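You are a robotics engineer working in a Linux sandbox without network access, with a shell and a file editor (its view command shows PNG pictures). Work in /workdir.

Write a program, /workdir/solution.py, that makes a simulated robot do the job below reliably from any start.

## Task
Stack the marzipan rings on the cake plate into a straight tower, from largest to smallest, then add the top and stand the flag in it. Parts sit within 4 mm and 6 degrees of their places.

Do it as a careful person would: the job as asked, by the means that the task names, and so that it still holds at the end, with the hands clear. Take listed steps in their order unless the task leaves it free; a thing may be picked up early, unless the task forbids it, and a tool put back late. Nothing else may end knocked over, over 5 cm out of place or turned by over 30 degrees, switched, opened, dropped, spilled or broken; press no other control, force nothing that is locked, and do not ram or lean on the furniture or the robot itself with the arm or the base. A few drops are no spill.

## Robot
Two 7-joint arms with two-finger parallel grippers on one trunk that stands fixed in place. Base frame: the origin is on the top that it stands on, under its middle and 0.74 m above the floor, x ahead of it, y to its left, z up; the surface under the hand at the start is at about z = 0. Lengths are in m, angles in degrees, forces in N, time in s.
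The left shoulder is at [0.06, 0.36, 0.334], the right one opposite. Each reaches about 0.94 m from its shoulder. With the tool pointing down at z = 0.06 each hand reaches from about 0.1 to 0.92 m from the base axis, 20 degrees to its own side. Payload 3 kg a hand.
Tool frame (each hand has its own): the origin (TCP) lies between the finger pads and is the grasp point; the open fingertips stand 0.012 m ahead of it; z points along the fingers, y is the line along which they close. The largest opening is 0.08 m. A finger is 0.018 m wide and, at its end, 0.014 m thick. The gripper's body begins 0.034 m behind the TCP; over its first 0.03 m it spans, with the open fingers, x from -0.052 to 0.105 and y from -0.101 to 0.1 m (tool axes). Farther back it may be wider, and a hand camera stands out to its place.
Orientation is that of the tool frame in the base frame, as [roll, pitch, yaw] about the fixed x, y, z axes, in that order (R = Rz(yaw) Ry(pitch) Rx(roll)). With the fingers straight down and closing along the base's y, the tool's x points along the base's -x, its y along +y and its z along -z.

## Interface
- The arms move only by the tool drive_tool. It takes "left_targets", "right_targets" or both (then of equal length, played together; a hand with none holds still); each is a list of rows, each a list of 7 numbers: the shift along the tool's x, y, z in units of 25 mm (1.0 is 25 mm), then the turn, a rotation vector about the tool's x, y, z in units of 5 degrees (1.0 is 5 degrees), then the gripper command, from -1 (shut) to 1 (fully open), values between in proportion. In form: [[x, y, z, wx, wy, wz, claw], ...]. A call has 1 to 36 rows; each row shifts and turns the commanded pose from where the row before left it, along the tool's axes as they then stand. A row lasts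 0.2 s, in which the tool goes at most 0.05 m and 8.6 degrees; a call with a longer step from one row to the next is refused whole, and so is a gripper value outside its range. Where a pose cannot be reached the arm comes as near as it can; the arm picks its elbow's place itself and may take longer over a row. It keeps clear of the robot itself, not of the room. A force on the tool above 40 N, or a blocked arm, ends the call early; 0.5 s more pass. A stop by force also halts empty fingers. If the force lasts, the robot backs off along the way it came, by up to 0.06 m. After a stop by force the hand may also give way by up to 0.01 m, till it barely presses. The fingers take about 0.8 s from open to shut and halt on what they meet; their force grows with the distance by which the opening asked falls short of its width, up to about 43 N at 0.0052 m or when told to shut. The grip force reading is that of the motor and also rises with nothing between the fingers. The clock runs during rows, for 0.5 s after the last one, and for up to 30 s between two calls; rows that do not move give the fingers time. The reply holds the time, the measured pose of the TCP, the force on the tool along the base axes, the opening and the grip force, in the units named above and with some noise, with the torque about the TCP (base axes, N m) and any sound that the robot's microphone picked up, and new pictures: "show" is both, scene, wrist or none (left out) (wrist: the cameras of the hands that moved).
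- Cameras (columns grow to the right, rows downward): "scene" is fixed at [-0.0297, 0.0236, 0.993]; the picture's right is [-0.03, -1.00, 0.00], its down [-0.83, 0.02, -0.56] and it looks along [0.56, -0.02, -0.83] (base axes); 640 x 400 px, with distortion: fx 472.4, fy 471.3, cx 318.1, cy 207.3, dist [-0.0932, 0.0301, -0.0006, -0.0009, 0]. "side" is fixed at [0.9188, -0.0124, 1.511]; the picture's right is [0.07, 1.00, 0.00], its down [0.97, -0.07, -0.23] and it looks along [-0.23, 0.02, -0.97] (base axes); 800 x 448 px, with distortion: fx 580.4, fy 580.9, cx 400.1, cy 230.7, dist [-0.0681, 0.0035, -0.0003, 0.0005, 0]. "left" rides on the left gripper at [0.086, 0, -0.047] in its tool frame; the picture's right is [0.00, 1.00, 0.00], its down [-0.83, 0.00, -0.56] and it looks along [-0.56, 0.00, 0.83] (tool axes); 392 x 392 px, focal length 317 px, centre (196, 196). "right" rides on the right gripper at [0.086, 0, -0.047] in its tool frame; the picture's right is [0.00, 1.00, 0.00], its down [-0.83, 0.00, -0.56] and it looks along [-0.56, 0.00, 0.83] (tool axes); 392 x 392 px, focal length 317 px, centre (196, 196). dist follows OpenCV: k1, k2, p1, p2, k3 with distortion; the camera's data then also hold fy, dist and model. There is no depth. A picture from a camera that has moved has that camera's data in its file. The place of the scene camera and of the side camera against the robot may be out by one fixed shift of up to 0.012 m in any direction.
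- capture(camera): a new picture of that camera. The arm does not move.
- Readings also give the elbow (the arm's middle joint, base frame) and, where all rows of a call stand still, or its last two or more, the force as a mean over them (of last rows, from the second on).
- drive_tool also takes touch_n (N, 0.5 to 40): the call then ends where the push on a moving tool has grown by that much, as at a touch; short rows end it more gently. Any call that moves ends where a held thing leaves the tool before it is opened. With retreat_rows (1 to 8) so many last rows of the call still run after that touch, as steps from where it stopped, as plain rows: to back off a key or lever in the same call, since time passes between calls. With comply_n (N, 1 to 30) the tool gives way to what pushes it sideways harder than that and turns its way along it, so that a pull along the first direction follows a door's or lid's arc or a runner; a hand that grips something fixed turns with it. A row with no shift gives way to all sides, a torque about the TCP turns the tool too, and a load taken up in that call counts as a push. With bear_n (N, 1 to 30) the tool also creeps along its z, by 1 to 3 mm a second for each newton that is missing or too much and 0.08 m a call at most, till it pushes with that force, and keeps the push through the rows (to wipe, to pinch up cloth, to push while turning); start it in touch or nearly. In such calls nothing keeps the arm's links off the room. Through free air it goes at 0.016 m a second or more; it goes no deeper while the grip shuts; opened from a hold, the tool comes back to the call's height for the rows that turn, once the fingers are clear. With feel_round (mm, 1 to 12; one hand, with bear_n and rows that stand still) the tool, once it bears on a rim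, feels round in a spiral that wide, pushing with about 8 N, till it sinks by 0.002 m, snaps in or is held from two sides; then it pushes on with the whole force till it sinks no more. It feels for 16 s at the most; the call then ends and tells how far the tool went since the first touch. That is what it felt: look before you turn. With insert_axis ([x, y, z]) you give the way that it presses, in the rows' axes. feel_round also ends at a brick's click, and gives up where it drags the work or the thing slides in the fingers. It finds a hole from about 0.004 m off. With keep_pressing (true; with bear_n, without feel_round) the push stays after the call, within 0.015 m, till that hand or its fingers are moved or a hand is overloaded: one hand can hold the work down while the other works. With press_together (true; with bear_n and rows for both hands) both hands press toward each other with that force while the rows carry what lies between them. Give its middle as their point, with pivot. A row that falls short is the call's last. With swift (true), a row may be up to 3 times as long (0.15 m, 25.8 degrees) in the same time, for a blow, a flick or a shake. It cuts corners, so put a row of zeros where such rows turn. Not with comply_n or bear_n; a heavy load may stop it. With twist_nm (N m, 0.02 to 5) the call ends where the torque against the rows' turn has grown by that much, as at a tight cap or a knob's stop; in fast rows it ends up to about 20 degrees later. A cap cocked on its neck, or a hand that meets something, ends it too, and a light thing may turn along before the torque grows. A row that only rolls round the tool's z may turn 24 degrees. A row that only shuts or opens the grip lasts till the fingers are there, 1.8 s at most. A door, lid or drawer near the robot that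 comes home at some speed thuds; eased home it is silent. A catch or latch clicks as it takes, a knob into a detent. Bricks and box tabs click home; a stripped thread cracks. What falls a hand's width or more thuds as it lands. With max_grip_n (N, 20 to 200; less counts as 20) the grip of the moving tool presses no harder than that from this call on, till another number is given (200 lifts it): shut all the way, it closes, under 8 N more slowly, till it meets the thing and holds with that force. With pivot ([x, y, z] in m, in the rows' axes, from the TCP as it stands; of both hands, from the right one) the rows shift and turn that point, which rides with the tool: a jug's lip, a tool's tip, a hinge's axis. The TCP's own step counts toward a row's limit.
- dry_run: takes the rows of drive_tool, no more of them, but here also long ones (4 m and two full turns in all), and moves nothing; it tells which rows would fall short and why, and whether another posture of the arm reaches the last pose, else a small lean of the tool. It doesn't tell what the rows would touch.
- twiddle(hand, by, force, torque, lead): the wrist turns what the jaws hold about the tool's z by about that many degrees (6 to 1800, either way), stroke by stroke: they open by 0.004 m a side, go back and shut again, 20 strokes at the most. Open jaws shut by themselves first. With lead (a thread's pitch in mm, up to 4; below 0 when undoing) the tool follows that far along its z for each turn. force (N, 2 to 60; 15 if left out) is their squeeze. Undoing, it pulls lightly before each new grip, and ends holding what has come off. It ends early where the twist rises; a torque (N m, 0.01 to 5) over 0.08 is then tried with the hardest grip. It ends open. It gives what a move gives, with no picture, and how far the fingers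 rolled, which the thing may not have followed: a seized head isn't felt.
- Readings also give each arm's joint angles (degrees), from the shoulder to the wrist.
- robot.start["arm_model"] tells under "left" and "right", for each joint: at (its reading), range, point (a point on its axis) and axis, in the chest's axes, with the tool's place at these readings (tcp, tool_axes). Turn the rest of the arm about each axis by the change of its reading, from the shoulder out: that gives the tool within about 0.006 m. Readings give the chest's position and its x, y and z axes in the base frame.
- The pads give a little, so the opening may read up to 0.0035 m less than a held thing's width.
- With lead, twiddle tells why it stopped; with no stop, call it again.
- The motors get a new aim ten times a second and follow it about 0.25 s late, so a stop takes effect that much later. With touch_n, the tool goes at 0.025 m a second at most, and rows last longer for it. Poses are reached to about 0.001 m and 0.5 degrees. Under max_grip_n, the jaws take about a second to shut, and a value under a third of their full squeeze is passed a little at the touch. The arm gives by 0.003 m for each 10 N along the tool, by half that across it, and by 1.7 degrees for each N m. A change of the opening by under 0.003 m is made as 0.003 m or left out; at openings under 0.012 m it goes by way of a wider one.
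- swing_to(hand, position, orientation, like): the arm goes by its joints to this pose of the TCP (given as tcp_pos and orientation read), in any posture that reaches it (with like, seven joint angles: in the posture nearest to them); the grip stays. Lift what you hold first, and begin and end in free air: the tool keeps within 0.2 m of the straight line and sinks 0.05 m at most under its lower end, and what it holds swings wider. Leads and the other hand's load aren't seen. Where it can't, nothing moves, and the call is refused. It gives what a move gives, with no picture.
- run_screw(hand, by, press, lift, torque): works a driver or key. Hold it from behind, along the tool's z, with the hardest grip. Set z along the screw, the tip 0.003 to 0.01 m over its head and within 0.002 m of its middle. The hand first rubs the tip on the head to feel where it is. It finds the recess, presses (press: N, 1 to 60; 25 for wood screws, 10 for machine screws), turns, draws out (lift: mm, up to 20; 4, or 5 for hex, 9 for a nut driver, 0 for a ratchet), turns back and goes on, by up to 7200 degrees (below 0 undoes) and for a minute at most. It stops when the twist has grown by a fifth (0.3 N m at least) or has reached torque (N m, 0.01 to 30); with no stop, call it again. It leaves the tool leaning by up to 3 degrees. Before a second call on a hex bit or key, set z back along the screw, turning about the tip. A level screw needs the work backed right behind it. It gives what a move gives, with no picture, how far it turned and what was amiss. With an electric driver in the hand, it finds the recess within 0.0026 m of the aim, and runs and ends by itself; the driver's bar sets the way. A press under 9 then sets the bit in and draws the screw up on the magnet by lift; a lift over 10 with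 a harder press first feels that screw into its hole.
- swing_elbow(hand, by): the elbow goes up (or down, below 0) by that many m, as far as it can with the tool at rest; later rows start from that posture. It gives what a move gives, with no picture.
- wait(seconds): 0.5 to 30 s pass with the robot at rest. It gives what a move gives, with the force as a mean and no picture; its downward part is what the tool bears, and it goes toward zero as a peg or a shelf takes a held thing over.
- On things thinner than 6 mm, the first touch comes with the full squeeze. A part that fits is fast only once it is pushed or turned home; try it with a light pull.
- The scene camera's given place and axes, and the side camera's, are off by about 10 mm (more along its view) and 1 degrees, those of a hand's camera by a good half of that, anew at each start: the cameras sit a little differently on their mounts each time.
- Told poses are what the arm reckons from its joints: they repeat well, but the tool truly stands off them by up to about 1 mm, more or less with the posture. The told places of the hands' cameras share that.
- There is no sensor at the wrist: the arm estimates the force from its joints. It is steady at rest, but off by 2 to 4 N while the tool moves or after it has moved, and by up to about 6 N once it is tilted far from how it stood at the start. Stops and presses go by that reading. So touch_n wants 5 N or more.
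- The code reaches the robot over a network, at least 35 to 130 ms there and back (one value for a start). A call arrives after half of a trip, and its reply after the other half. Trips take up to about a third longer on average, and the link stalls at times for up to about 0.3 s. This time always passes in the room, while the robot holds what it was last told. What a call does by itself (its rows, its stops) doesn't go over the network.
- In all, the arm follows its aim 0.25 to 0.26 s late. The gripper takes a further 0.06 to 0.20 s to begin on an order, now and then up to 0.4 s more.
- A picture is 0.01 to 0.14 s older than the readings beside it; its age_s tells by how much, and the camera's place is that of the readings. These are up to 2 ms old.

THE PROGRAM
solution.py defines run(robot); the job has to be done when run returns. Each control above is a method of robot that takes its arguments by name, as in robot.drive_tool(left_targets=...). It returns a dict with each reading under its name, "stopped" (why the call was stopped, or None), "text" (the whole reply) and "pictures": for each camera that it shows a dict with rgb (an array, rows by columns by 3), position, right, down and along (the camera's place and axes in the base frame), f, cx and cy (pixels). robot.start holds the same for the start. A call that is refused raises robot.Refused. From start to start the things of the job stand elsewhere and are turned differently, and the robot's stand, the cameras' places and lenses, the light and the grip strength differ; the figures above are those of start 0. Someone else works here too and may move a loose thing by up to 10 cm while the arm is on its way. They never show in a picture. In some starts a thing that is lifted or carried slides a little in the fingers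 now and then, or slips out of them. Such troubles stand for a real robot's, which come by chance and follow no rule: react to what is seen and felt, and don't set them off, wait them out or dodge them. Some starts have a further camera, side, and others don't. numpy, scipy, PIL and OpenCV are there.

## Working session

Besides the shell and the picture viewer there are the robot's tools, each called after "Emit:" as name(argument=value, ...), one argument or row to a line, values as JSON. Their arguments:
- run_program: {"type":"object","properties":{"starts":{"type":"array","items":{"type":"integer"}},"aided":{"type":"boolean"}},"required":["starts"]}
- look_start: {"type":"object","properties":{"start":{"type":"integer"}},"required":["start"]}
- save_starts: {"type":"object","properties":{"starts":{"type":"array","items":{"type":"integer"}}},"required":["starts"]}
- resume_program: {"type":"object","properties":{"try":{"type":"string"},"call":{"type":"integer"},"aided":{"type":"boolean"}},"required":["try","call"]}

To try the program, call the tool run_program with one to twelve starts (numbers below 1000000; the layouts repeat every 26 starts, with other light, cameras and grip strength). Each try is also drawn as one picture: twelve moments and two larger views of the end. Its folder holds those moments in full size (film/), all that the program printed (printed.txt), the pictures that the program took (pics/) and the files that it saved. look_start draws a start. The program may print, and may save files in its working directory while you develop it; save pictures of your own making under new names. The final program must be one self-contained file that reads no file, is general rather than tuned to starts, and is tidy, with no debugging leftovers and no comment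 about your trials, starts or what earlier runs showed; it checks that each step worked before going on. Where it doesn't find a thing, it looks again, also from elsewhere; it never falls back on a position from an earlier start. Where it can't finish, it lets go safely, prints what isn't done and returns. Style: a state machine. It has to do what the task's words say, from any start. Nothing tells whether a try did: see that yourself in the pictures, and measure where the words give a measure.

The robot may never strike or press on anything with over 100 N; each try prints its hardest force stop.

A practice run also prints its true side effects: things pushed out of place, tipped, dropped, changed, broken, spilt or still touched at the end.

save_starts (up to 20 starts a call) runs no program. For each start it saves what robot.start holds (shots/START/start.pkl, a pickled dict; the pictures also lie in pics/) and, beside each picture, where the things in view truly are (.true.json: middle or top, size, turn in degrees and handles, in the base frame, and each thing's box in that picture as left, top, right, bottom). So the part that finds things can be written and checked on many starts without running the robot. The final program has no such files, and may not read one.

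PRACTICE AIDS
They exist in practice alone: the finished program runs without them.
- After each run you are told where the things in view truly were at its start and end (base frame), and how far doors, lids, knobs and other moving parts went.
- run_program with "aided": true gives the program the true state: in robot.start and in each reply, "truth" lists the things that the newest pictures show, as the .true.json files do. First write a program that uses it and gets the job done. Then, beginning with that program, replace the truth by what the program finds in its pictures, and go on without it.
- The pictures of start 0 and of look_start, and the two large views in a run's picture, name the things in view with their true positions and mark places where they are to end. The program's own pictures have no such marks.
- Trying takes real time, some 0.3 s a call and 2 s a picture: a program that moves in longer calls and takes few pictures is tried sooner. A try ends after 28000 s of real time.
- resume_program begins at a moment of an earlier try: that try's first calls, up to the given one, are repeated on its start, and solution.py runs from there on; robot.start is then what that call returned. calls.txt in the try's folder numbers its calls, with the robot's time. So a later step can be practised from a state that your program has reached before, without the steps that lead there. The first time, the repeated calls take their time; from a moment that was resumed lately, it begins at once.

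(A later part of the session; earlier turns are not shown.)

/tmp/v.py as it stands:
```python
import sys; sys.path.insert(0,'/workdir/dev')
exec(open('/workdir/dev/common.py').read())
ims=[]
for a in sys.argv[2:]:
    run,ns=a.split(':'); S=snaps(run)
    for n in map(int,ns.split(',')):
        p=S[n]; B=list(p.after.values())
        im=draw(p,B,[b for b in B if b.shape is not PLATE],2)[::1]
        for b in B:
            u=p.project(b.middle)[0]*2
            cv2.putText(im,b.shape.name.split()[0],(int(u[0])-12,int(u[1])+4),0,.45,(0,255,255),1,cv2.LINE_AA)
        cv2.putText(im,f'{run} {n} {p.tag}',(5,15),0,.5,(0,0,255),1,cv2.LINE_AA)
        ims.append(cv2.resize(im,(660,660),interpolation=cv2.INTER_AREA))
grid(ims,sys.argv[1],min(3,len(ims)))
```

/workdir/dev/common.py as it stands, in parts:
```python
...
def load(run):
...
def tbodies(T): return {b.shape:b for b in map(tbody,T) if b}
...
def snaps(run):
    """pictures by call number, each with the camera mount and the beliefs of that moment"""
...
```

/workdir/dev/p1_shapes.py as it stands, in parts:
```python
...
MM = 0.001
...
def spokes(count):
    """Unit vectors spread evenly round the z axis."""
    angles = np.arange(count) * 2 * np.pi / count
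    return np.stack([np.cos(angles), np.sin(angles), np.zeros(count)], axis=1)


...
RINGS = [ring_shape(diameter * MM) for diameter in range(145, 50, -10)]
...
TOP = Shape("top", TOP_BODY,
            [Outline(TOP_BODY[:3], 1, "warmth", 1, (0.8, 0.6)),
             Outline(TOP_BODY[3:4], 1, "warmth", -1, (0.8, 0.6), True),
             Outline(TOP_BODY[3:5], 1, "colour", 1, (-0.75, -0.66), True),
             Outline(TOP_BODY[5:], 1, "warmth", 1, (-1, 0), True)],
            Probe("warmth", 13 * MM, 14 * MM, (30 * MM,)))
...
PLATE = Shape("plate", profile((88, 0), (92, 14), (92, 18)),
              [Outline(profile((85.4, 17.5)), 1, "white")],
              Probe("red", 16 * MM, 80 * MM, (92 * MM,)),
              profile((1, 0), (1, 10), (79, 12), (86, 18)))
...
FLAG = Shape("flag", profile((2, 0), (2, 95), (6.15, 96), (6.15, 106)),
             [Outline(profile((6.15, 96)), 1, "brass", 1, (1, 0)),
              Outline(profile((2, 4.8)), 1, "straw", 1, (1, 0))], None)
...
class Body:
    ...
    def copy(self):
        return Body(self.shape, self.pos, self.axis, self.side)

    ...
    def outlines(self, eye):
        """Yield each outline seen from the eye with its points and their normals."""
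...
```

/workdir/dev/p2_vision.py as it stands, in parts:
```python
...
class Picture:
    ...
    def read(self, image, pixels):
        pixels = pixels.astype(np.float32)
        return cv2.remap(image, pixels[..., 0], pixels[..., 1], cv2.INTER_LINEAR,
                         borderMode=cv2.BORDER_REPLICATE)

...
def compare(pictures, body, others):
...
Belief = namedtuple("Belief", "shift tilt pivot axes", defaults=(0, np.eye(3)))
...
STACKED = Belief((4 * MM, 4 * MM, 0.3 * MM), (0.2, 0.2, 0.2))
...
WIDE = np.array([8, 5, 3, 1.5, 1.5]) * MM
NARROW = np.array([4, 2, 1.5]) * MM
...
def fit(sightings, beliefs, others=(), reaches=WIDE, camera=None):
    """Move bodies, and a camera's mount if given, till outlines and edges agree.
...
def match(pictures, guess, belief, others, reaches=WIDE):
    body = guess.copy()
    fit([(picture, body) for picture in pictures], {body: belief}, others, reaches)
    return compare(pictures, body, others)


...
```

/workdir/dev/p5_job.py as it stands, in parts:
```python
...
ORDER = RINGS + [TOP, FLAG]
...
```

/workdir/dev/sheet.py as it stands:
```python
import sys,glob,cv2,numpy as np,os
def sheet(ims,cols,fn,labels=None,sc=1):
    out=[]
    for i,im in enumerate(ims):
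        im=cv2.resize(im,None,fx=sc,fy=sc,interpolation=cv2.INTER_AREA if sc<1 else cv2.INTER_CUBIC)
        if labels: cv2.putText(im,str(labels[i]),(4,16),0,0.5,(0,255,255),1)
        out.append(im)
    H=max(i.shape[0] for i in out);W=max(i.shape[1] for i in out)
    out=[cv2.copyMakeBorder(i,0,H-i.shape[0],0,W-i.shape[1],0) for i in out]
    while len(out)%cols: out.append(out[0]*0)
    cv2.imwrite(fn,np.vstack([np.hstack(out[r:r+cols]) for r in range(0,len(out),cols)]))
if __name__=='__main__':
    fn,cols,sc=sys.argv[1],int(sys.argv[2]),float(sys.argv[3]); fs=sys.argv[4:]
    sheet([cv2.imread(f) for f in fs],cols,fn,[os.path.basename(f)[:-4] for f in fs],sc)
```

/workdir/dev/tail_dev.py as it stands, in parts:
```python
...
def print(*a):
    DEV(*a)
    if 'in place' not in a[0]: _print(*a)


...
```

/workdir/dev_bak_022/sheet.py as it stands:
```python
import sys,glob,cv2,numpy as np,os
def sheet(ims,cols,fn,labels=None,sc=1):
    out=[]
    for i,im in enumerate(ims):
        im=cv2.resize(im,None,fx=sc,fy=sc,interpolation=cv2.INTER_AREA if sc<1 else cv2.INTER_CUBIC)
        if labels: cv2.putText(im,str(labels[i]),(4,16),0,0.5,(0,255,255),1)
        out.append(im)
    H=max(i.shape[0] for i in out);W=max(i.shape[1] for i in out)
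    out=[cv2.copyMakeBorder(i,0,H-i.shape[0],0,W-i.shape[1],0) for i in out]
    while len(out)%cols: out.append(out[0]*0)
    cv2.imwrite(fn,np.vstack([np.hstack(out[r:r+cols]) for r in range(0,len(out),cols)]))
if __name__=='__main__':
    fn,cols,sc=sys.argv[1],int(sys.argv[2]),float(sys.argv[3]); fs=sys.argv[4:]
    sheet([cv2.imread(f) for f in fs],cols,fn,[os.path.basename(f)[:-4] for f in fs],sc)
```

Emit:
run_program(
  starts=[52,55,56,57,58,59],
  aided=true,
)

```text
start 52: the program ran to its end; ended at 430 s after 170 calls; force stops 0; side effects: none; picture: runs/023_start52/film.png
truly, at the start (base frame, m): blue-rimmed cake plate middle [0.465, -0.006, 0.02], turned 90.0 degrees; marzipan ring middle [0.384, -0.417, 0.018], turned 97.0 degrees; marzipan ring middle [0.42, 0.179, 0.02], turned 90.0 degrees; marzipan ring middle [0.649, -0.417, 0.018], turned 159.0 degrees; marzipan ring middle [0.337, 0.389, 0.018], turned 23.0 degrees; marzipan ring middle [0.399, -0.197, 0.02], turned -11.0 degrees; marzipan ring middle [0.541, 0.434, 0.017], turned -63.0 degrees; marzipan ring middle [0.517, -0.171, 0.02], turned -92.0 degrees; marzipan ring middle [0.586, 0.224, 0.02], turned 90.0 degrees; marzipan ring middle [0.659, -0.161, 0.02], turned -84.0 degrees; marzipan ring middle [0.675, 0.15, 0.02], turned 128.0 degrees; marzipan top middle [0.657, -0.069, 0.024], turned -155.0 degrees; cake flag middle [0.635, 0.065, 0.064], turned 90.0 degrees; cake board middle [0.51, -0.006, 0.013], turned 90.0 degrees; ring cake leaflet middle [0.184, -0.023, 0.133], turned 90.0 degrees
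truly, at the end (base frame, m): blue-rimmed cake plate middle [0.465, -0.006, 0.02], turned 90.0 degrees; marzipan ring middle [0.465, -0.006, 0.031], turned 97.0 degrees; marzipan ring middle [0.465, -0.007, 0.048], turned 115.0 degrees; marzipan ring middle [0.465, -0.006, 0.065], turned 163.0 degrees; marzipan ring middle [0.464, -0.006, 0.082], turned 23.0 degrees; marzipan ring middle [0.465, -0.006, 0.099], turned -5.0 degrees; marzipan ring middle [0.465, -0.006, 0.116], turned -68.0 degrees; marzipan ring middle [0.464, -0.007, 0.133], turned -87.0 degrees; marzipan ring middle [0.464, -0.007, 0.15], turned 89.0 degrees; marzipan ring middle [0.465, -0.006, 0.167], turned -85.0 degrees; marzipan ring middle [0.464, -0.005, 0.184], turned 133.0 degrees; marzipan top middle [0.465, -0.007, 0.205], turned -151.0 degrees; cake flag middle [0.467, 0.016, 0.248], turned 85.0 degrees
The tower is complete.

start 55: the program ran to its end; ended at 420 s after 168 calls; force stops 0; side effects: none; picture: runs/023_start55/film.png
truly, at the start (base frame, m): blue-rimmed cake plate middle [0.471, 0.07, 0.02], turned 90.0 degrees; marzipan ring middle [0.471, -0.343, 0.02], turned -168.0 degrees; marzipan ring middle [0.427, 0.255, 0.02], turned 90.0 degrees; marzipan ring middle [0.645, -0.296, 0.02], turned 7.0 degrees; marzipan ring middle [0.368, 0.415, 0.02], turned -162.0 degrees; marzipan ring middle [0.416, -0.11, 0.02], turned 90.0 degrees; marzipan ring middle [0.602, 0.493, 0.02], turned 180.0 degrees; marzipan ring middle [0.571, -0.135, 0.02], turned 90.0 degrees; marzipan ring middle [0.592, 0.3, 0.02], turned 90.0 degrees; marzipan ring middle [0.677, -0.137, 0.02], turned -18.0 degrees; marzipan ring middle [0.576, 0.212, 0.02], turned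 23.0 degrees; marzipan top middle [0.641, 0.072, 0.024], turned 156.0 degrees; cake flag middle [0.641, 0.141, 0.064], turned 90.0 degrees; cake board middle [0.516, 0.07, 0.013], turned 90.0 degrees; ring cake leaflet middle [0.186, -0.002, 0.133], turned 97.0 degrees
truly, at the end (base frame, m): blue-rimmed cake plate middle [0.471, 0.07, 0.02], turned 90.0 degrees; marzipan ring middle [0.47, 0.07, 0.031], turned -164.0 degrees; marzipan ring middle [0.471, 0.071, 0.048], turned 96.0 degrees; marzipan ring middle [0.471, 0.071, 0.065], turned 18.0 degrees; marzipan ring middle [0.472, 0.071, 0.082], turned -167.0 degrees; marzipan ring middle [0.471, 0.071, 0.099], turned 83.0 degrees; marzipan ring middle [0.471, 0.07, 0.116], turned 178.0 degrees; marzipan ring middle [0.472, 0.07, 0.133], turned 96.0 degrees; marzipan ring middle [0.471, 0.071, 0.15], turned 80.0 degrees; marzipan ring middle [0.471, 0.069, 0.167], turned -19.0 degrees; marzipan ring middle [0.471, 0.071, 0.184], turned 27.0 degrees; marzipan top middle [0.472, 0.071, 0.205], turned 150.0 degrees; cake flag middle [0.474, 0.094, 0.248], turned 85.0 degrees
truly, parts that move: settle lid turns from 0 (shut) to 97 (open) degrees: -0 at the start, -0 to -0 on the way, -0 at the end
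The tower is complete.

start 56: the program ran to its end; ended at 400 s after 168 calls; force stops 0; side effects: none; picture: runs/023_start56/film.png
truly, at the start (base frame, m): blue-rimmed cake plate middle [0.524, 0.01, 0.02], turned 90.0 degrees; marzipan ring middle [0.476, -0.419, 0.02], turned -18.0 degrees; marzipan ring middle [0.489, 0.206, 0.02], turned 2.0 degrees; marzipan ring middle [0.687, -0.423, 0.019], turned -126.0 degrees; marzipan ring middle [0.418, 0.408, 0.019], turned 85.0 degrees; marzipan ring middle [0.465, -0.22, 0.02], turned -82.0 degrees; marzipan ring middle [0.593, 0.36, 0.02], turned -162.0 degrees; marzipan ring middle [0.61, -0.178, 0.02], turned -57.0 degrees; marzipan ring middle [0.695, 0.239, 0.02], turned 7.0 degrees; marzipan ring middle [0.746, -0.207, 0.018], turned -27.0 degrees; marzipan ring middle [0.713, 0.0, 0.02], turned -20.0 degrees; marzipan top middle [0.733, -0.075, 0.024], turned -73.0 degrees; cake flag middle [0.694, 0.082, 0.064], turned 90.0 degrees; cake board middle [0.569, 0.01, 0.013], turned 90.0 degrees; ring cake leaflet middle [0.245, 0.055, 0.133], turned 94.0 degrees
truly, at the end (base frame, m): blue-rimmed cake plate middle [0.524, 0.01, 0.02], turned 90.0 degrees; marzipan ring middle [0.525, 0.008, 0.031], turned -17.0 degrees; marzipan ring middle [0.524, 0.009, 0.048], turned 16.0 degrees; marzipan ring middle [0.526, 0.009, 0.065], turned -121.0 degrees; marzipan ring middle [0.524, 0.009, 0.082], turned 80.0 degrees; marzipan ring middle [0.525, 0.009, 0.099], turned -82.0 degrees; marzipan ring middle [0.523, 0.01, 0.116], turned -166.0 degrees; marzipan ring middle [0.524, 0.009, 0.133], turned -57.0 degrees; marzipan ring middle [0.524, 0.01, 0.15], turned 8.0 degrees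; marzipan ring middle [0.525, 0.009, 0.167], turned -25.0 degrees; marzipan ring middle [0.525, 0.008, 0.184], turned -15.0 degrees; marzipan top middle [0.525, 0.009, 0.205], turned -68.0 degrees; cake flag middle [0.528, 0.032, 0.248], turned 85.0 degrees
The tower is complete.

start 57: the program ran to its end; ended at 422 s after 169 calls; force stops 0; side effects: none; picture: runs/023_start57/film.png
truly, at the start (base frame, m): blue-rimmed cake plate middle [0.47, -0.041, 0.02], turned 89.0 degrees; marzipan ring middle [0.378, -0.42, 0.02], turned -97.0 degrees; marzipan ring middle [0.427, 0.145, 0.02], turned 89.0 degrees; marzipan ring middle [0.609, -0.409, 0.02], turned -106.0 degrees; marzipan ring middle [0.334, 0.316, 0.017], turned -124.0 degrees; marzipan ring middle [0.412, -0.22, 0.02], turned 89.0 degrees; marzipan ring middle [0.637, 0.372, 0.02], turned -30.0 degrees; marzipan ring middle [0.567, -0.247, 0.02], turned 89.0 degrees; marzipan ring middle [0.554, 0.195, 0.02], turned -1.0 degrees; marzipan ring middle [0.676, -0.178, 0.02], turned -133.0 degrees; marzipan ring middle [0.695, 0.186, 0.017], turned 158.0 degrees; marzipan top middle [0.532, -0.169, 0.024], turned 175.0 degrees; cake flag middle [0.64, 0.028, 0.064], turned 89.0 degrees; cake board middle [0.515, -0.042, 0.013], turned 89.0 degrees; ring cake leaflet middle [0.189, -0.018, 0.133], turned 97.0 degrees
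truly, at the end (base frame, m): blue-rimmed cake plate middle [0.47, -0.041, 0.02], turned 89.0 degrees; marzipan ring middle [0.469, -0.041, 0.031], turned -97.0 degrees; marzipan ring middle [0.47, -0.041, 0.048], turned 74.0 degrees; marzipan ring middle [0.469, -0.041, 0.065], turned -100.0 degrees; marzipan ring middle [0.47, -0.041, 0.082], turned -115.0 degrees; marzipan ring middle [0.47, -0.041, 0.099], turned 89.0 degrees; marzipan ring middle [0.471, -0.041, 0.116], turned -35.0 degrees; marzipan ring middle [0.469, -0.042, 0.133], turned 89.0 degrees; marzipan ring middle [0.47, -0.04, 0.15], turned -1.0 degrees; marzipan ring middle [0.469, -0.042, 0.167], turned -133.0 degrees; marzipan ring middle [0.469, -0.041, 0.184], turned 160.0 degrees; marzipan top middle [0.47, -0.041, 0.205], turned 169.0 degrees; cake flag middle [0.471, -0.017, 0.248], turned 85.0 degrees
truly, parts that move: settle lid turns from 0 (shut) to 97 (open) degrees: -0 at the start, -0 to -0 on the way, -0 at the end
The tower is complete.

start 58: the program ran to its end; ended at 420 s after 170 calls; force stops 0; side effects: none; picture: runs/023_start58/film.png
truly, at the start (base frame, m): blue-rimmed cake plate middle [0.479, -0.029, 0.02], turned 90.0 degrees; marzipan ring middle [0.413, -0.377, 0.02], turned 31.0 degrees; marzipan ring middle [0.432, 0.169, 0.02], turned -85.0 degrees; marzipan ring middle [0.642, -0.399, 0.02], turned 170.0 degrees; marzipan ring middle [0.368, 0.354, 0.02], turned 138.0 degrees; marzipan ring middle [0.424, -0.209, 0.02], turned 90.0 degrees; marzipan ring middle [0.606, 0.402, 0.019], turned 112.0 degrees; marzipan ring middle [0.579, -0.234, 0.02], turned 90.0 degrees; marzipan ring middle [0.668, 0.231, 0.02],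 turned -177.0 degrees; marzipan ring middle [0.69, -0.211, 0.02], turned -153.0 degrees; marzipan ring middle [0.633, 0.106, 0.02], turned 90.0 degrees; marzipan top middle [0.633, -0.04, 0.024], turned -30.0 degrees; cake flag middle [0.649, 0.042, 0.064], turned 90.0 degrees; cake board middle [0.524, -0.029, 0.013], turned 90.0 degrees; ring cake leaflet middle [0.21, -0.017, 0.133], turned 92.0 degrees
truly, at the end (base frame, m): blue-rimmed cake plate middle [0.479, -0.029, 0.02], turned 90.0 degrees; marzipan ring middle [0.478, -0.028, 0.031], turned 35.0 degrees; marzipan ring middle [0.479, -0.029, 0.048], turned -60.0 degrees; marzipan ring middle [0.478, -0.029, 0.065], turned 174.0 degrees; marzipan ring middle [0.479, -0.029, 0.082], turned 134.0 degrees; marzipan ring middle [0.477, -0.029, 0.099], turned 90.0 degrees; marzipan ring middle [0.479, -0.028, 0.116], turned 108.0 degrees; marzipan ring middle [0.478, -0.029, 0.133], turned 91.0 degrees; marzipan ring middle [0.479, -0.029, 0.15], turned -180.0 degrees; marzipan ring middle [0.477, -0.029, 0.167], turned -153.0 degrees; marzipan ring middle [0.479, -0.029, 0.184], turned 80.0 degrees; marzipan top middle [0.477, -0.029, 0.205], turned -41.0 degrees; cake flag middle [0.479, -0.005, 0.248], turned 85.0 degrees
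truly, parts that move: settle lid turns from 0 (shut) to 97 (open) degrees: -0 at the start, -0 to -0 on the way, -0 at the end
The tower is complete.

start 59: the program ran to its end; ended at 422 s after 171 calls; force stops 0; side effects: none; picture: runs/023_start59/film.png
truly, at the start (base frame, m): blue-rimmed cake plate middle [0.47, 0.037, 0.02], turned 90.0 degrees; marzipan ring middle [0.454, -0.348, 0.02], turned -129.0 degrees; marzipan ring middle [0.425, 0.222, 0.02], turned 90.0 degrees; marzipan ring middle [0.656, -0.376, 0.018], turned -25.0 degrees; marzipan ring middle [0.4, 0.446, 0.02], turned 143.0 degrees; marzipan ring middle [0.418, -0.151, 0.02], turned -169.0 degrees; marzipan ring middle [0.579, 0.472, 0.018], turned -65.0 degrees; marzipan ring middle [0.571, -0.168, 0.02], turned 90.0 degrees; marzipan ring middle [0.652, 0.303, 0.02], turned -99.0 degrees; marzipan ring middle [0.641, -0.088, 0.02], turned 90.0 degrees; marzipan ring middle [0.625, 0.172, 0.02], turned 90.0 degrees; marzipan top middle [0.683, -0.164, 0.024], turned -176.0 degrees; cake flag middle [0.64, 0.109, 0.064], turned 90.0 degrees; cake board middle [0.515, 0.037, 0.013], turned 90.0 degrees; ring cake leaflet middle [0.203, 0.004, 0.133], turned 96.0 degrees
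truly, at the end (base frame, m): blue-rimmed cake plate middle [0.47, 0.037, 0.02], turned 90.0 degrees; marzipan ring middle [0.471, 0.037, 0.031], turned -124.0 degrees; marzipan ring middle [0.471, 0.036, 0.048], turned 105.0 degrees; marzipan ring middle [0.47, 0.036, 0.065], turned -15.0 degrees; marzipan ring middle [0.47, 0.037, 0.082], turned 142.0 degrees; marzipan ring middle [0.47, 0.037, 0.099], turned -164.0 degrees; marzipan ring middle [0.47, 0.037, 0.116], turned -75.0 degrees; marzipan ring middle [0.471, 0.036, 0.133], turned 95.0 degrees; marzipan ring middle [0.47, 0.037, 0.15], turned -111.0 degrees; marzipan ring middle [0.47, 0.036, 0.167], turned 95.0 degrees; marzipan ring middle [0.47, 0.037, 0.184], turned 80.0 degrees; marzipan top middle [0.47, 0.038, 0.205], turned -176.0 degrees; cake flag middle [0.473, 0.062, 0.248], turned 84.0 degrees
The tower is complete.
```

```bash
cd /workdir; cat > /tmp/sv.py <<'E'
exec(open('/workdir/dev/common.py').read())
import re
E=[]
for run in sys.argv[1:]:
    st,log=pickle.load(open(f'/workdir/runs/{run}/log.pkl','rb')); T={}
    for t,r in log: T.update(tbodies([o for o in r.get('truth') or [] if 'tilt' in o]))
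    L=[re.match(r'survey (.*) \[ *(\S+) +(\S+) *\] (\S+) (\S+)',l) for l in open(f'/workdir/runs/{run}/dev.txt') if l.startswith('survey')][-11:]
    if L:
        e=np.array([[float(m[2]),float(m[3])]-(T[s].pos-T[PLATE].pos)[:2]*1000 for m,s in zip(L,ORDER)]); E.append(e)
        print(run,'err',np.linalg.norm(e,axis=1).round(1),'\n    off',np.array([np.hypot(float(m[2]),float(m[3])) for m in L]).round(1),'\n    share',[float(m[4]) for m in L],'\n    seen',[float(m[5]) for m in L])
    if T[FLAG].pos[2]>.15: print(run,'  flag-top',(T[FLAG].pos-T[TOP].pos)[:2]*1000,'top-plate',(T[TOP].pos-T[PLATE].pos)[:2]*1000,'tilt',T[FLAG].ttilt)
if E: print(np.sqrt((np.array(E)**2).sum(2).mean(0)))
E
python3 /tmp/sv.py $(ls runs | grep "^023") 020_start{0,29,31,40,41,42,43,44,47}; python3 /tmp/acc.py $(ls runs | grep "^023") | grep "^top\|rms"; python3 /tmp/creep.py $(ls runs | grep "^023"); grep -n "survey/" runs/023_start52/dev.txt | cut -c1-230
```

```text
023_start52 err [0.6 0.9 0.5 2.1 0.2 0.7 1.4 1.6 0.6 0.3 0.5] 
    off [0.6 1.8 0.5 3.  0.2 0.7 0.1 0.6 0.6 1.3 0.5] 
    share [0.85, 0.69, 0.94, 0.88, 0.81, 0.96, 0.54, 0.88, 0.62, 0.7, 0.85] 
    seen [1.12, 0.1, 0.11, 0.1, 0.22, 0.21, 0.24, 0.21, 0.32, 0.54, 2.13]
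023_start52   flag-top [0.26 3.08] top-plate [ 0. -1.] tilt 5
023_start55 err [0.8 1.9 1.2 1.3 1.9 0.8 0.9 1.7 1.5 0.4 1.4] 
    off [1.5 1.4 0.6 0.1 1.3 0.8 0.9 1.9 1.5 0.9 0.3] 
    share [0.94, 0.75, 0.95, 0.91, 0.95, 0.64, 0.84, 0.62, 0.73, 0.71, 0.76] 
    seen [0.64, 0.1, 0.12, 0.22, 0.16, 0.23, 0.18, 0.26, 0.3, 0.51, 2.14]
023_start55   flag-top [0.26 3.08] top-plate [1. 1.] tilt 5
023_start56 err [1.3 0.7 0.7 1.3 2.  1.  1.5 1.3 0.5 1.8 0.9] 
    off [1.  1.5 1.6 1.1 0.6 1.6 0.6 1.3 1.4 0.6 1.2] 
    share [0.9, 0.92, 0.69, 0.73, 0.79, 0.76, 0.68, 0.71, 0.68, 0.84, 0.86] 
    seen [1.16, 0.08, 0.1, 0.07, 0.24, 0.24, 0.25, 0.26, 0.25, 0.47, 2.12]
023_start56   flag-top [1.26 3.08] top-plate [ 1. -1.] tilt 5
023_start57 err [0.8 1.6 0.8 0.5 0.3 1.3 1.2 0.4 0.8 0.2 0.4] 
    off [0.7 1.6 0.3 0.5 0.3 0.9 0.3 0.9 0.8 1.2 0.4] 
    share [0.89, 0.56, 0.96, 0.83, 0.72, 0.87, 0.88, 1.0, 0.97, 0.73, 0.88] 
    seen [1.17, 0.1, 0.14, 0.16, 0.21, 0.19, 0.24, 0.25, 0.32, 0.54, 2.12]
023_start57   flag-top [-0.74  4.08] top-plate [0. 0.] tilt 5
023_start58 err [0.7 2.4 1.2 0.9 1.3 0.8 0.9 1.9 0.2 0.8 1.4] 
    off [1.9 2.4 2.1 0.9 1.4 1.7 0.5 1.9 1.8 0.8 1.3] 
    share [0.84, 0.68, 1.0, 0.93, 0.62, 0.92, 0.79, 0.73, 0.94, 0.89, 0.88] 
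    seen [1.12, 0.17, 0.1, 0.19, 0.19, 0.2, 0.28, 0.18, 0.32, 0.53, 2.16]
023_start58   flag-top [0.26 4.08] top-plate [-2.  0.] tilt 5
023_start59 err [0.9 1.  1.1 1.1 1.9 0.7 1.2 0.9 1.2 0.6 0.3] 
    off [0.5 0.6 0.3 1.1 1.9 0.7 1.6 0.9 0.4 0.6 1. ] 
    share [0.84, 0.74, 0.86, 0.89, 0.69, 0.68, 0.81, 0.95, 0.56, 0.81, 0.9] 
    seen [1.06, 0.11, 0.14, 0.18, 0.19, 0.21, 0.26, 0.26, 0.26, 0.53, 2.12]
023_start59   flag-top [0.91 4.11] top-plate [0. 1.] tilt 5
020_start0   flag-top [0.26 3.08] top-plate [-1.  0.] tilt 4
020_start29   flag-top [0.6  3.05] top-plate [-1.  1.] tilt 5
020_start31   flag-top [0.6  4.05] top-plate [-1. -1.] tilt 5
020_start40   flag-top [-1.22  3.19] top-plate [1. 0.] tilt 4
020_start41   flag-top [0.26 3.08] top-plate [-1. -1.] tilt 4
020_start42   flag-top [-0.44  3.15] top-plate [0. 1.] tilt 5
020_start43   flag-top [0.56 3.15] top-plate [0. 1.] tilt 5
020_start44   flag-top [0.6  3.05] top-plate [0. 1.] tilt 5
020_start47   flag-top [0.56 3.15] top-plate [0. 2.] tilt 5
[0.88 1.53 0.96 1.31 1.48 0.91 1.2  1.42 0.92 0.88 0.95]
top          r true off [0. 0.] est at release [ 0.63 -0.12] verify [ 0.18 -0.18] plate err [0.86 0.1 ] part err [0.98 0.13] z 192.0
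top          l true off [0.   1.41] est at release [-0.18  0.03] verify [-0.51  0.37] plate err [0.34 1.15] part err [ 0.2  -0.09] z 192.1
top          r true off [ 0.7  -1.23] est at release [ 0.3  -0.48] verify [-0.32 -1.13] plate err [ 1.84 -1.88] part err [ 1.15 -1.71] z 191.9
top          r true off [0. 0.] est at release [ 0.25 -0.18] verify [-0.11 -0.28] plate err [0.29 0.63] part err [0.3  0.26] z 192.0
top          r true off [-1.32  0.36] est at release [-0.12 -0.23] verify [-1.12  0.46] plate err [-0.46  1.7 ] part err [-0.68  1.95] z 192.5
top          r true off [-0.87  0.5 ] est at release [-0.53  0.41] verify [-1.18  0.25] plate err [ 0.9  -0.23] part err [ 0.6  -0.84] z 192.1
145 mm ring [ 0.17 -0.05 -0.06 -0.04  0.04 -0.32  0.35 -0.21  0.22 -0.51] rms 1.29
135 mm ring [-0.47  0.   -0.1  -0.13 -0.13  0.02 -0.43 -0.05  0.14 -0.13] rms 1.0
125 mm ring [ 0.23 -0.   -0.13  0.1   0.25  0.2   0.45 -0.01  0.57  0.04] rms 1.41
115 mm ring [ 0.   -0.    0.01  0.27 -0.04  0.28 -0.11 -0.22 -0.1   0.14] rms 0.81
105 mm ring [ 0.07  0.1  -0.1   0.03 -0.24 -0.05  0.67  0.08  0.34 -0.2 ] rms 1.08
95 mm ring [ 0.    0.24 -0.14 -0.02 -0.35  0.18  0.12 -0.13 -0.19 -0.16] rms 0.58
85 mm ring [ 0.53 -0.06  0.11 -0.09 -0.01 -0.19  0.82 -0.13  0.18 -0.16] rms 1.41
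75 mm ring [-0.06 -0.23  0.07  0.05 -0.49 -0.24  0.07 -0.14 -0.41 -0.09] rms 1.0
65 mm ring [ 0.71 -0.19 -0.12  0.01  0.08 -0.01  0.74 -0.11 -0.02  0.09] rms 1.47
55 mm ring [ 0.87 -0.23  0.07  0.03  0.11 -0.14  0.87 -0.4   0.18 -0.21] rms 1.22
top [-0.25  0.17  0.06 -0.09 -0.51 -0.08  0.63  0.24  0.42 -0.05] rms 1.07
flag [ 0.07  1.99 -0.22  0.54  0.33  0.21  0.53  0.6   0.22 -1.  ] rms 3.99
023_start52 3.1 0.6 0.6 0.1 0.4 0.2 0.9 0.3 0.6s 0.6 0.8  []
023_start55 2.7 1.3 0.5 0.4 0.9 1.2 0.0 0.6 0.4 0.9 1.0  []
023_start56 3.1 0.4 0.1 0.0 0.8 0.9 0.8 0.0 0.5 0.6 0.8s  []
023_start57 3.4 1.1s 1.1 0.9 0.8 1.0 0.9 0.7 0.4 0.9 0.8  []
023_start58 3.5 1.6 0.8 0.9 1.0 1.7 0.5 1.3 0.9 1.2 1.3  []
023_start59 3.2 0.5 0.3 0.3 0.5 0.4 0.7 0.9 0.4 0.2 0.7  []
189:   [155] t=384.3 cpu=0.2 survey/look/travel flag r 7 p=[0.4077, -0.1282, 0.2627] o=[-179.9, 18.1, -115.1] F=[0.9, 0.7, 3.4] gap=0.08 0.1 q=[23, -23, 10, 158, 26, 32, -53] 
190:   [156] t=387.0 cpu=0.1 survey/look/travel flag r 10 p=[0.4989, -0.1364, 0.2632] o=[179.9, 17.8, -75.0] F=[-1.9, 0.5, 1.6] gap=0.08 0.1 q=[25, -5, -2, 136, 23, 49, -98] 
191:   [157] t=390.6 cpu=0.1 survey/look/travel flag r 14 p=[0.5936, -0.0415, 0.2635] o=[179.9, 17.9, -14.9] F=[-2.1, 0.3, 2.0] gap=0.08 0.0 q=[24, 24, 3, 94, 11, 76, -141] 
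```

```bash
cd /workdir; python3 /tmp/v.py a 023_start52:155,156,157 023_start58:$(grep "survey/" runs/023_start58/dev.txt | sed 's/.*\[\([0-9]*\)\] t=.*/\1/' | paste -sd,)
```

```text
(no output)
```

View /workdir/v/a.png

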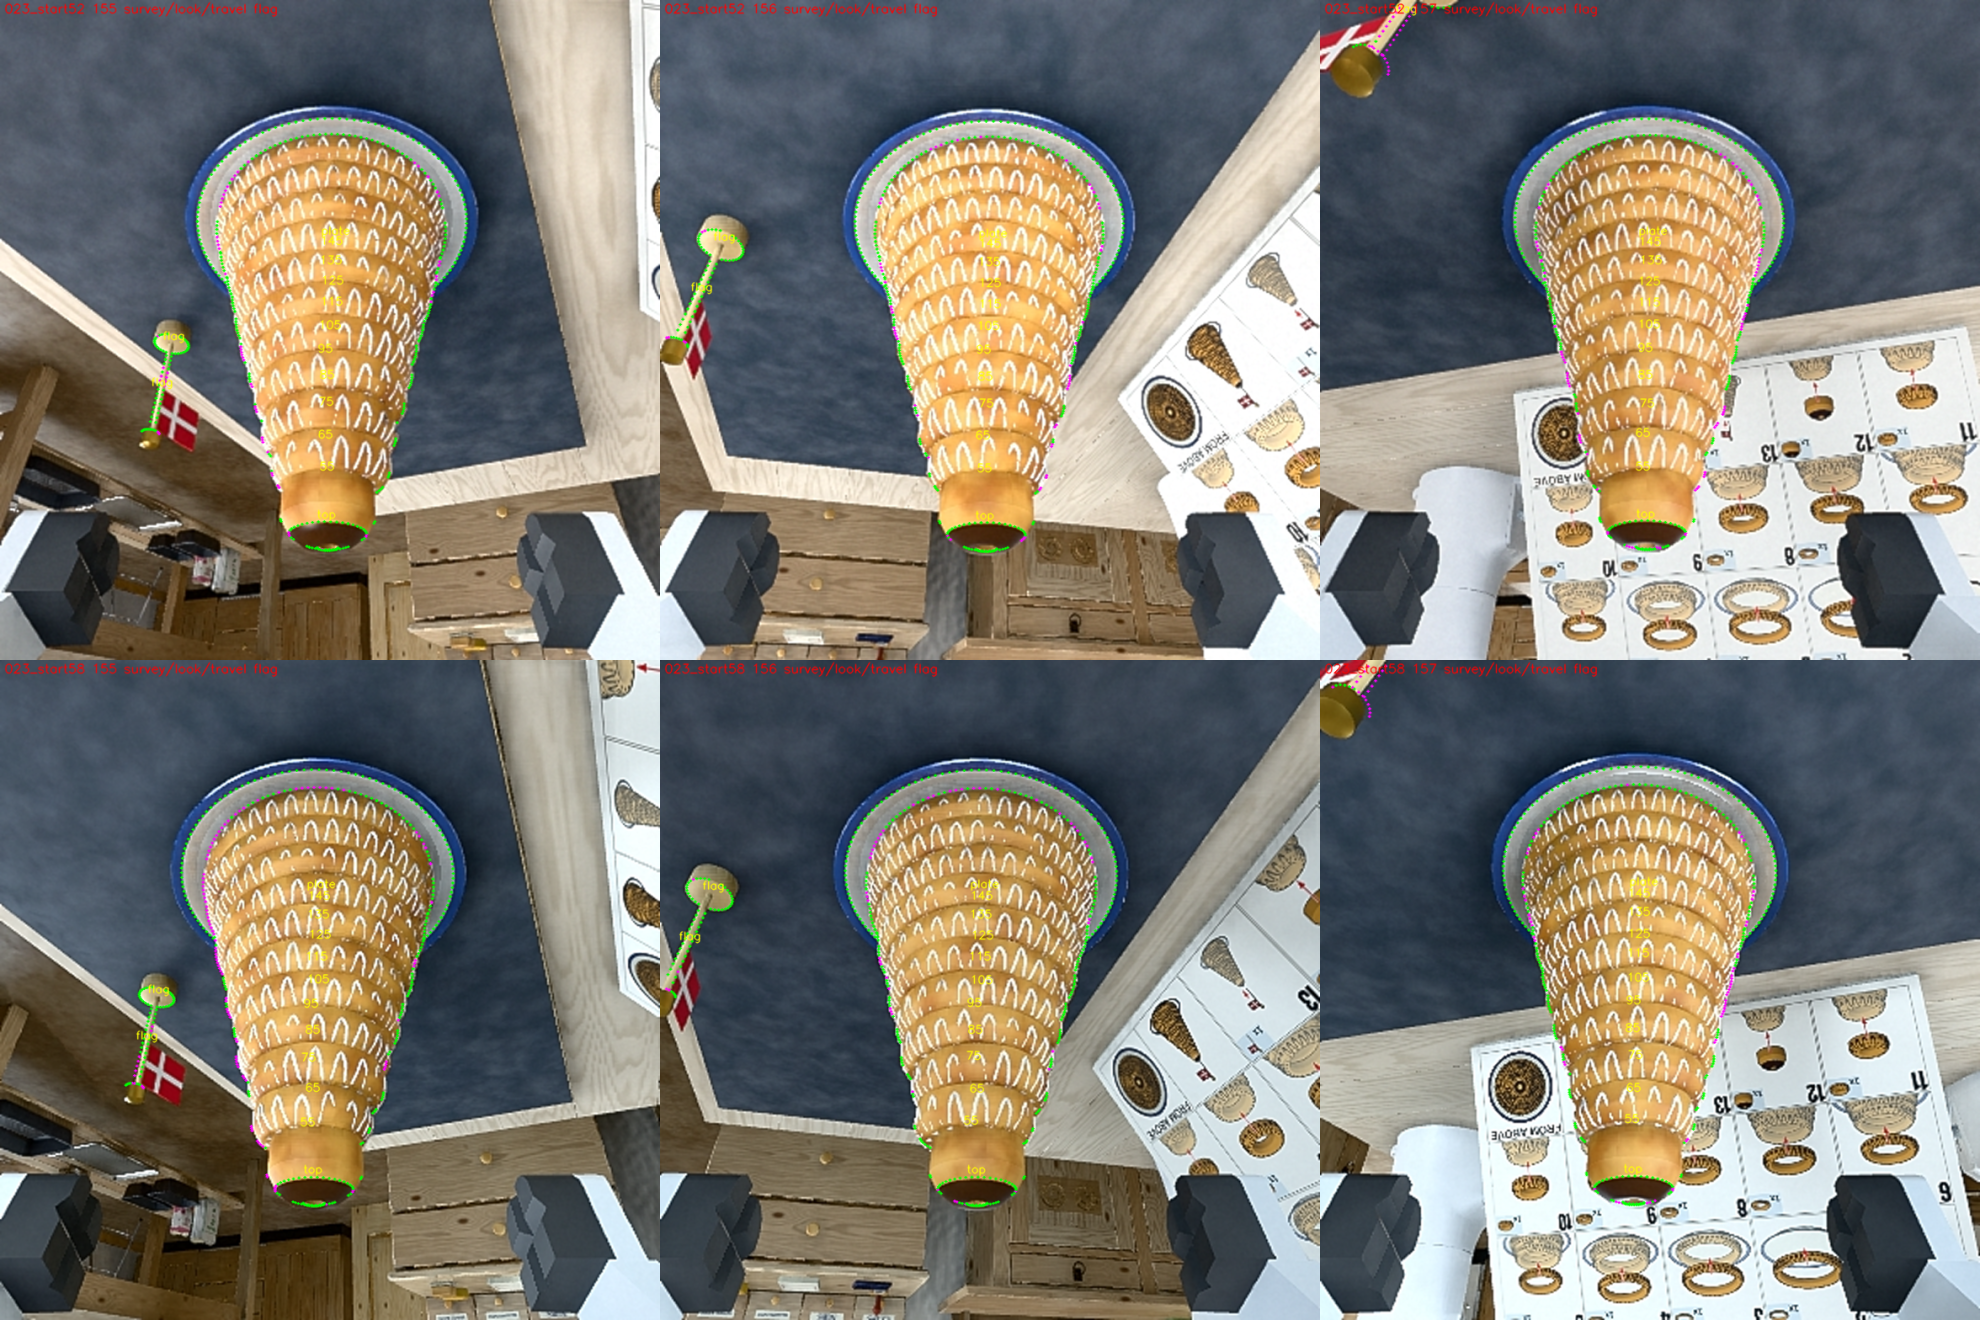

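```bash
cd /workdir; cat > /tmp/flank2.py <<'E'
exec(open('/workdir/dev/common.py').read())
D=[]
for run in sys.argv[1:]:
    S=snaps(run)
    ns=[n for n,p in S.items() if p.tag.startswith('survey')][-3:]
    st,log=pickle.load(open(f'/workdir/runs/{run}/log.pkl','rb')); T={}
    for t,r in log: T.update(tbodies([o for o in r.get('truth') or [] if 'tilt' in o]))
    D.append(([S[n] for n in ns],T))
def test(name,chan='crust',belief=STACKED,reaches=WIDE,kick=0):
    for s in RINGS: s.outlines[0]=s.outlines[0]._replace(channel=chan)
    E=[];SH=[];rng=np.random.default_rng(0);K=[]
    for P,T in D:
      for rep in range(4 if kick else 1):
        B={s:b.copy() for s,b in P[0].before.items()}
        tower=[B[s] for s in ORDER[:-1]]; bodies=[B[PLATE]]+tower
        if kick:
            k=rng.integers(1,10); d=spokes(36)[rng.integers(36)]*kick*MM
            for b in tower[k:k+rng.integers(1,4)]: b.pos=b.pos+d
        fit(list(product(P,bodies)),dict.fromkeys(bodies,belief),tower,reaches)
        e=np.array([((b.pos-B[PLATE].pos)-(T[b.shape].pos-T[PLATE].pos))[:2]*1000 for b in tower]); E.append(np.linalg.norm(e,axis=1))
        SH.append([compare(P,b,[o for o in tower if o is not b]).share for b in tower])
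        if kick: K.append((E[-1][k],SH[-1][k]))
    E=np.array(E); print(name,'rms',np.sqrt((E**2).mean(0)).round(1),'all',np.sqrt((E**2).mean()).round(2),'max',E.max().round(1),'share',np.mean(SH).round(2),np.min(SH).round(2), np.round(K,1).T if kick else '')
test('crust'); test('colour','colour'); test('narrow',reaches=NARROW); test('colour narrow','colour',reaches=NARROW)
test('colour 2mm','colour',Belief((2*MM,2*MM,.3*MM),(.2,.2,.2)))
test('colour kick','colour',kick=5); test('crust kick',kick=5)
E
python3 /tmp/flank2.py $(ls runs | grep "^023")
```

```text
crust rms [0.8 1.1 0.9 0.9 1.2 0.6 1.1 0.8 0.9 0.9 1. ] all 0.93 max 1.8 share 0.79 0.47 
colour rms [1.  0.7 1.1 1.  1.  0.7 0.9 1.5 1.  1.  1. ] all 1.01 max 2.2 share 0.89 0.61 
narrow rms [0.8 1.1 0.9 0.9 1.2 0.6 1.1 0.8 0.9 0.9 0.9] all 0.93 max 1.8 share 0.79 0.47 
colour narrow rms [0.8 0.7 0.8 1.  1.  0.7 0.9 1.3 1.  1.  0.9] all 0.95 max 1.9 share 0.89 0.57 
colour 2mm rms [0.9 0.7 1.  0.9 1.  0.6 0.9 1.3 1.  1.  0.9] all 0.95 max 1.9 share 0.88 0.57 
colour kick rms [1.  2.1 1.1 1.  1.  0.7 1.4 2.  1.1 1.  1. ] all 1.28 max 7.2 share 0.88 0.55 [[0.8 0.5 4.6 0.7 0.9 0.2 1.2 1.2 1.  6.8 1.1 1.  4.  0.4 3.5 1.6 0.6 0.5 1.3 1.5 1.3 1.  3.7 0.8]
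 [0.9 1.  0.5 0.9 0.9 1.  0.9 1.  0.9 0.8 0.9 0.9 0.6 1.  0.6 1.  1.  1.  0.8 0.9 0.8 1.  0.8 0.9]]
crust kick rms [0.8 1.2 0.9 0.9 1.2 0.6 1.1 0.8 0.9 0.8 1. ] all 0.95 max 2.3 share 0.79 0.42 [[0.6 0.6 0.6 0.6 0.5 1.  1.2 1.4 1.5 0.6 1.1 0.8 1.8 0.5 2.3 0.8 1.  1.1 0.4 0.3 1.  1.3 0.9 0.7]
 [0.6 0.8 0.6 0.6 0.8 0.7 0.8 0.8 0.8 0.8 0.6 0.7 0.5 0.8 0.6 0.9 0.8 0.7 1.  0.7 0.4 0.8 0.8 0.7]]
```

```bash
cd /workdir; grep -h "^flag:" runs/02*/dev.txt | sort | uniq -c; grep -h "^top:" runs/02*/dev.txt | sort | uniq -c;  grep -h "ring: .*degrees" runs/02*/dev.txt | sed 's/.*ring: //' | awk '{print $1=="in"?$3:"X"$1}' | sort -n | uniq -c | paste -sd' '
```

```text
      1 flag: in place, 0.3 mm and 4.3 degrees off
      1 flag: in place, 0.4 mm and 4.0 degrees off
      1 flag: in place, 0.4 mm and 4.5 degrees off
      1 flag: in place, 0.6 mm and 3.4 degrees off
      1 flag: in place, 0.6 mm and 3.9 degrees off
      1 flag: in place, 0.7 mm and 3.8 degrees off
      1 flag: in place, 0.8 mm and 3.8 degrees off
      1 flag: in place, 0.8 mm and 4.2 degrees off
      1 flag: in place, 0.9 mm and 3.9 degrees off
      1 flag: in place, 0.9 mm and 4.1 degrees off
      1 flag: in place, 0.9 mm and 4.7 degrees off
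      1 flag: in place, 1.0 mm and 3.2 degrees off
      1 flag: in place, 1.0 mm and 4.2 degrees off
      1 flag: in place, 1.0 mm and 4.4 degrees off
      1 flag: in place, 1.1 mm and 4.7 degrees off
      1 flag: in place, 1.2 mm and 4.4 degrees off
      1 flag: in place, 1.3 mm and 4.7 degrees off
      1 flag: in place, 1.4 mm and 4.0 degrees off
      1 flag: in place, 1.6 mm and 4.6 degrees off
      1 top: 2.7 mm and 0.0 degrees off
      2 top: in place, 0.1 mm and 0.0 degrees off
      6 top: in place, 0.3 mm and 0.0 degrees off
      1 top: in place, 0.6 mm and 0.0 degrees off
      2 top: in place, 0.7 mm and 0.0 degrees off
      3 top: in place, 0.8 mm and 0.0 degrees off
      1 top: in place, 1.0 mm and 0.0 degrees off
      2 top: in place, 1.2 mm and 0.0 degrees off
      1 top: in place, 1.3 mm and 0.0 degrees off
      1 top: in place, 1.4 mm and 0.0 degrees off
      1 top: it slipped out of the fingers
      3 0.0       2 X2.7       1 X2.9       1 X3.5       1 X3.9       1 X4.1       1 X4.9       1 X5.1       5 0.1       7 0.2       9 0.3      11 0.4      24 0.5      22 0.6      21 0.7      16 0.8      11 0.9      15 1.0      11 1.1      11 1.2       7 1.3       7 1.4       6 1.5       7 1.6       5 1.7       4 1.9       1 2.0       1 2.4       2 2.5
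```

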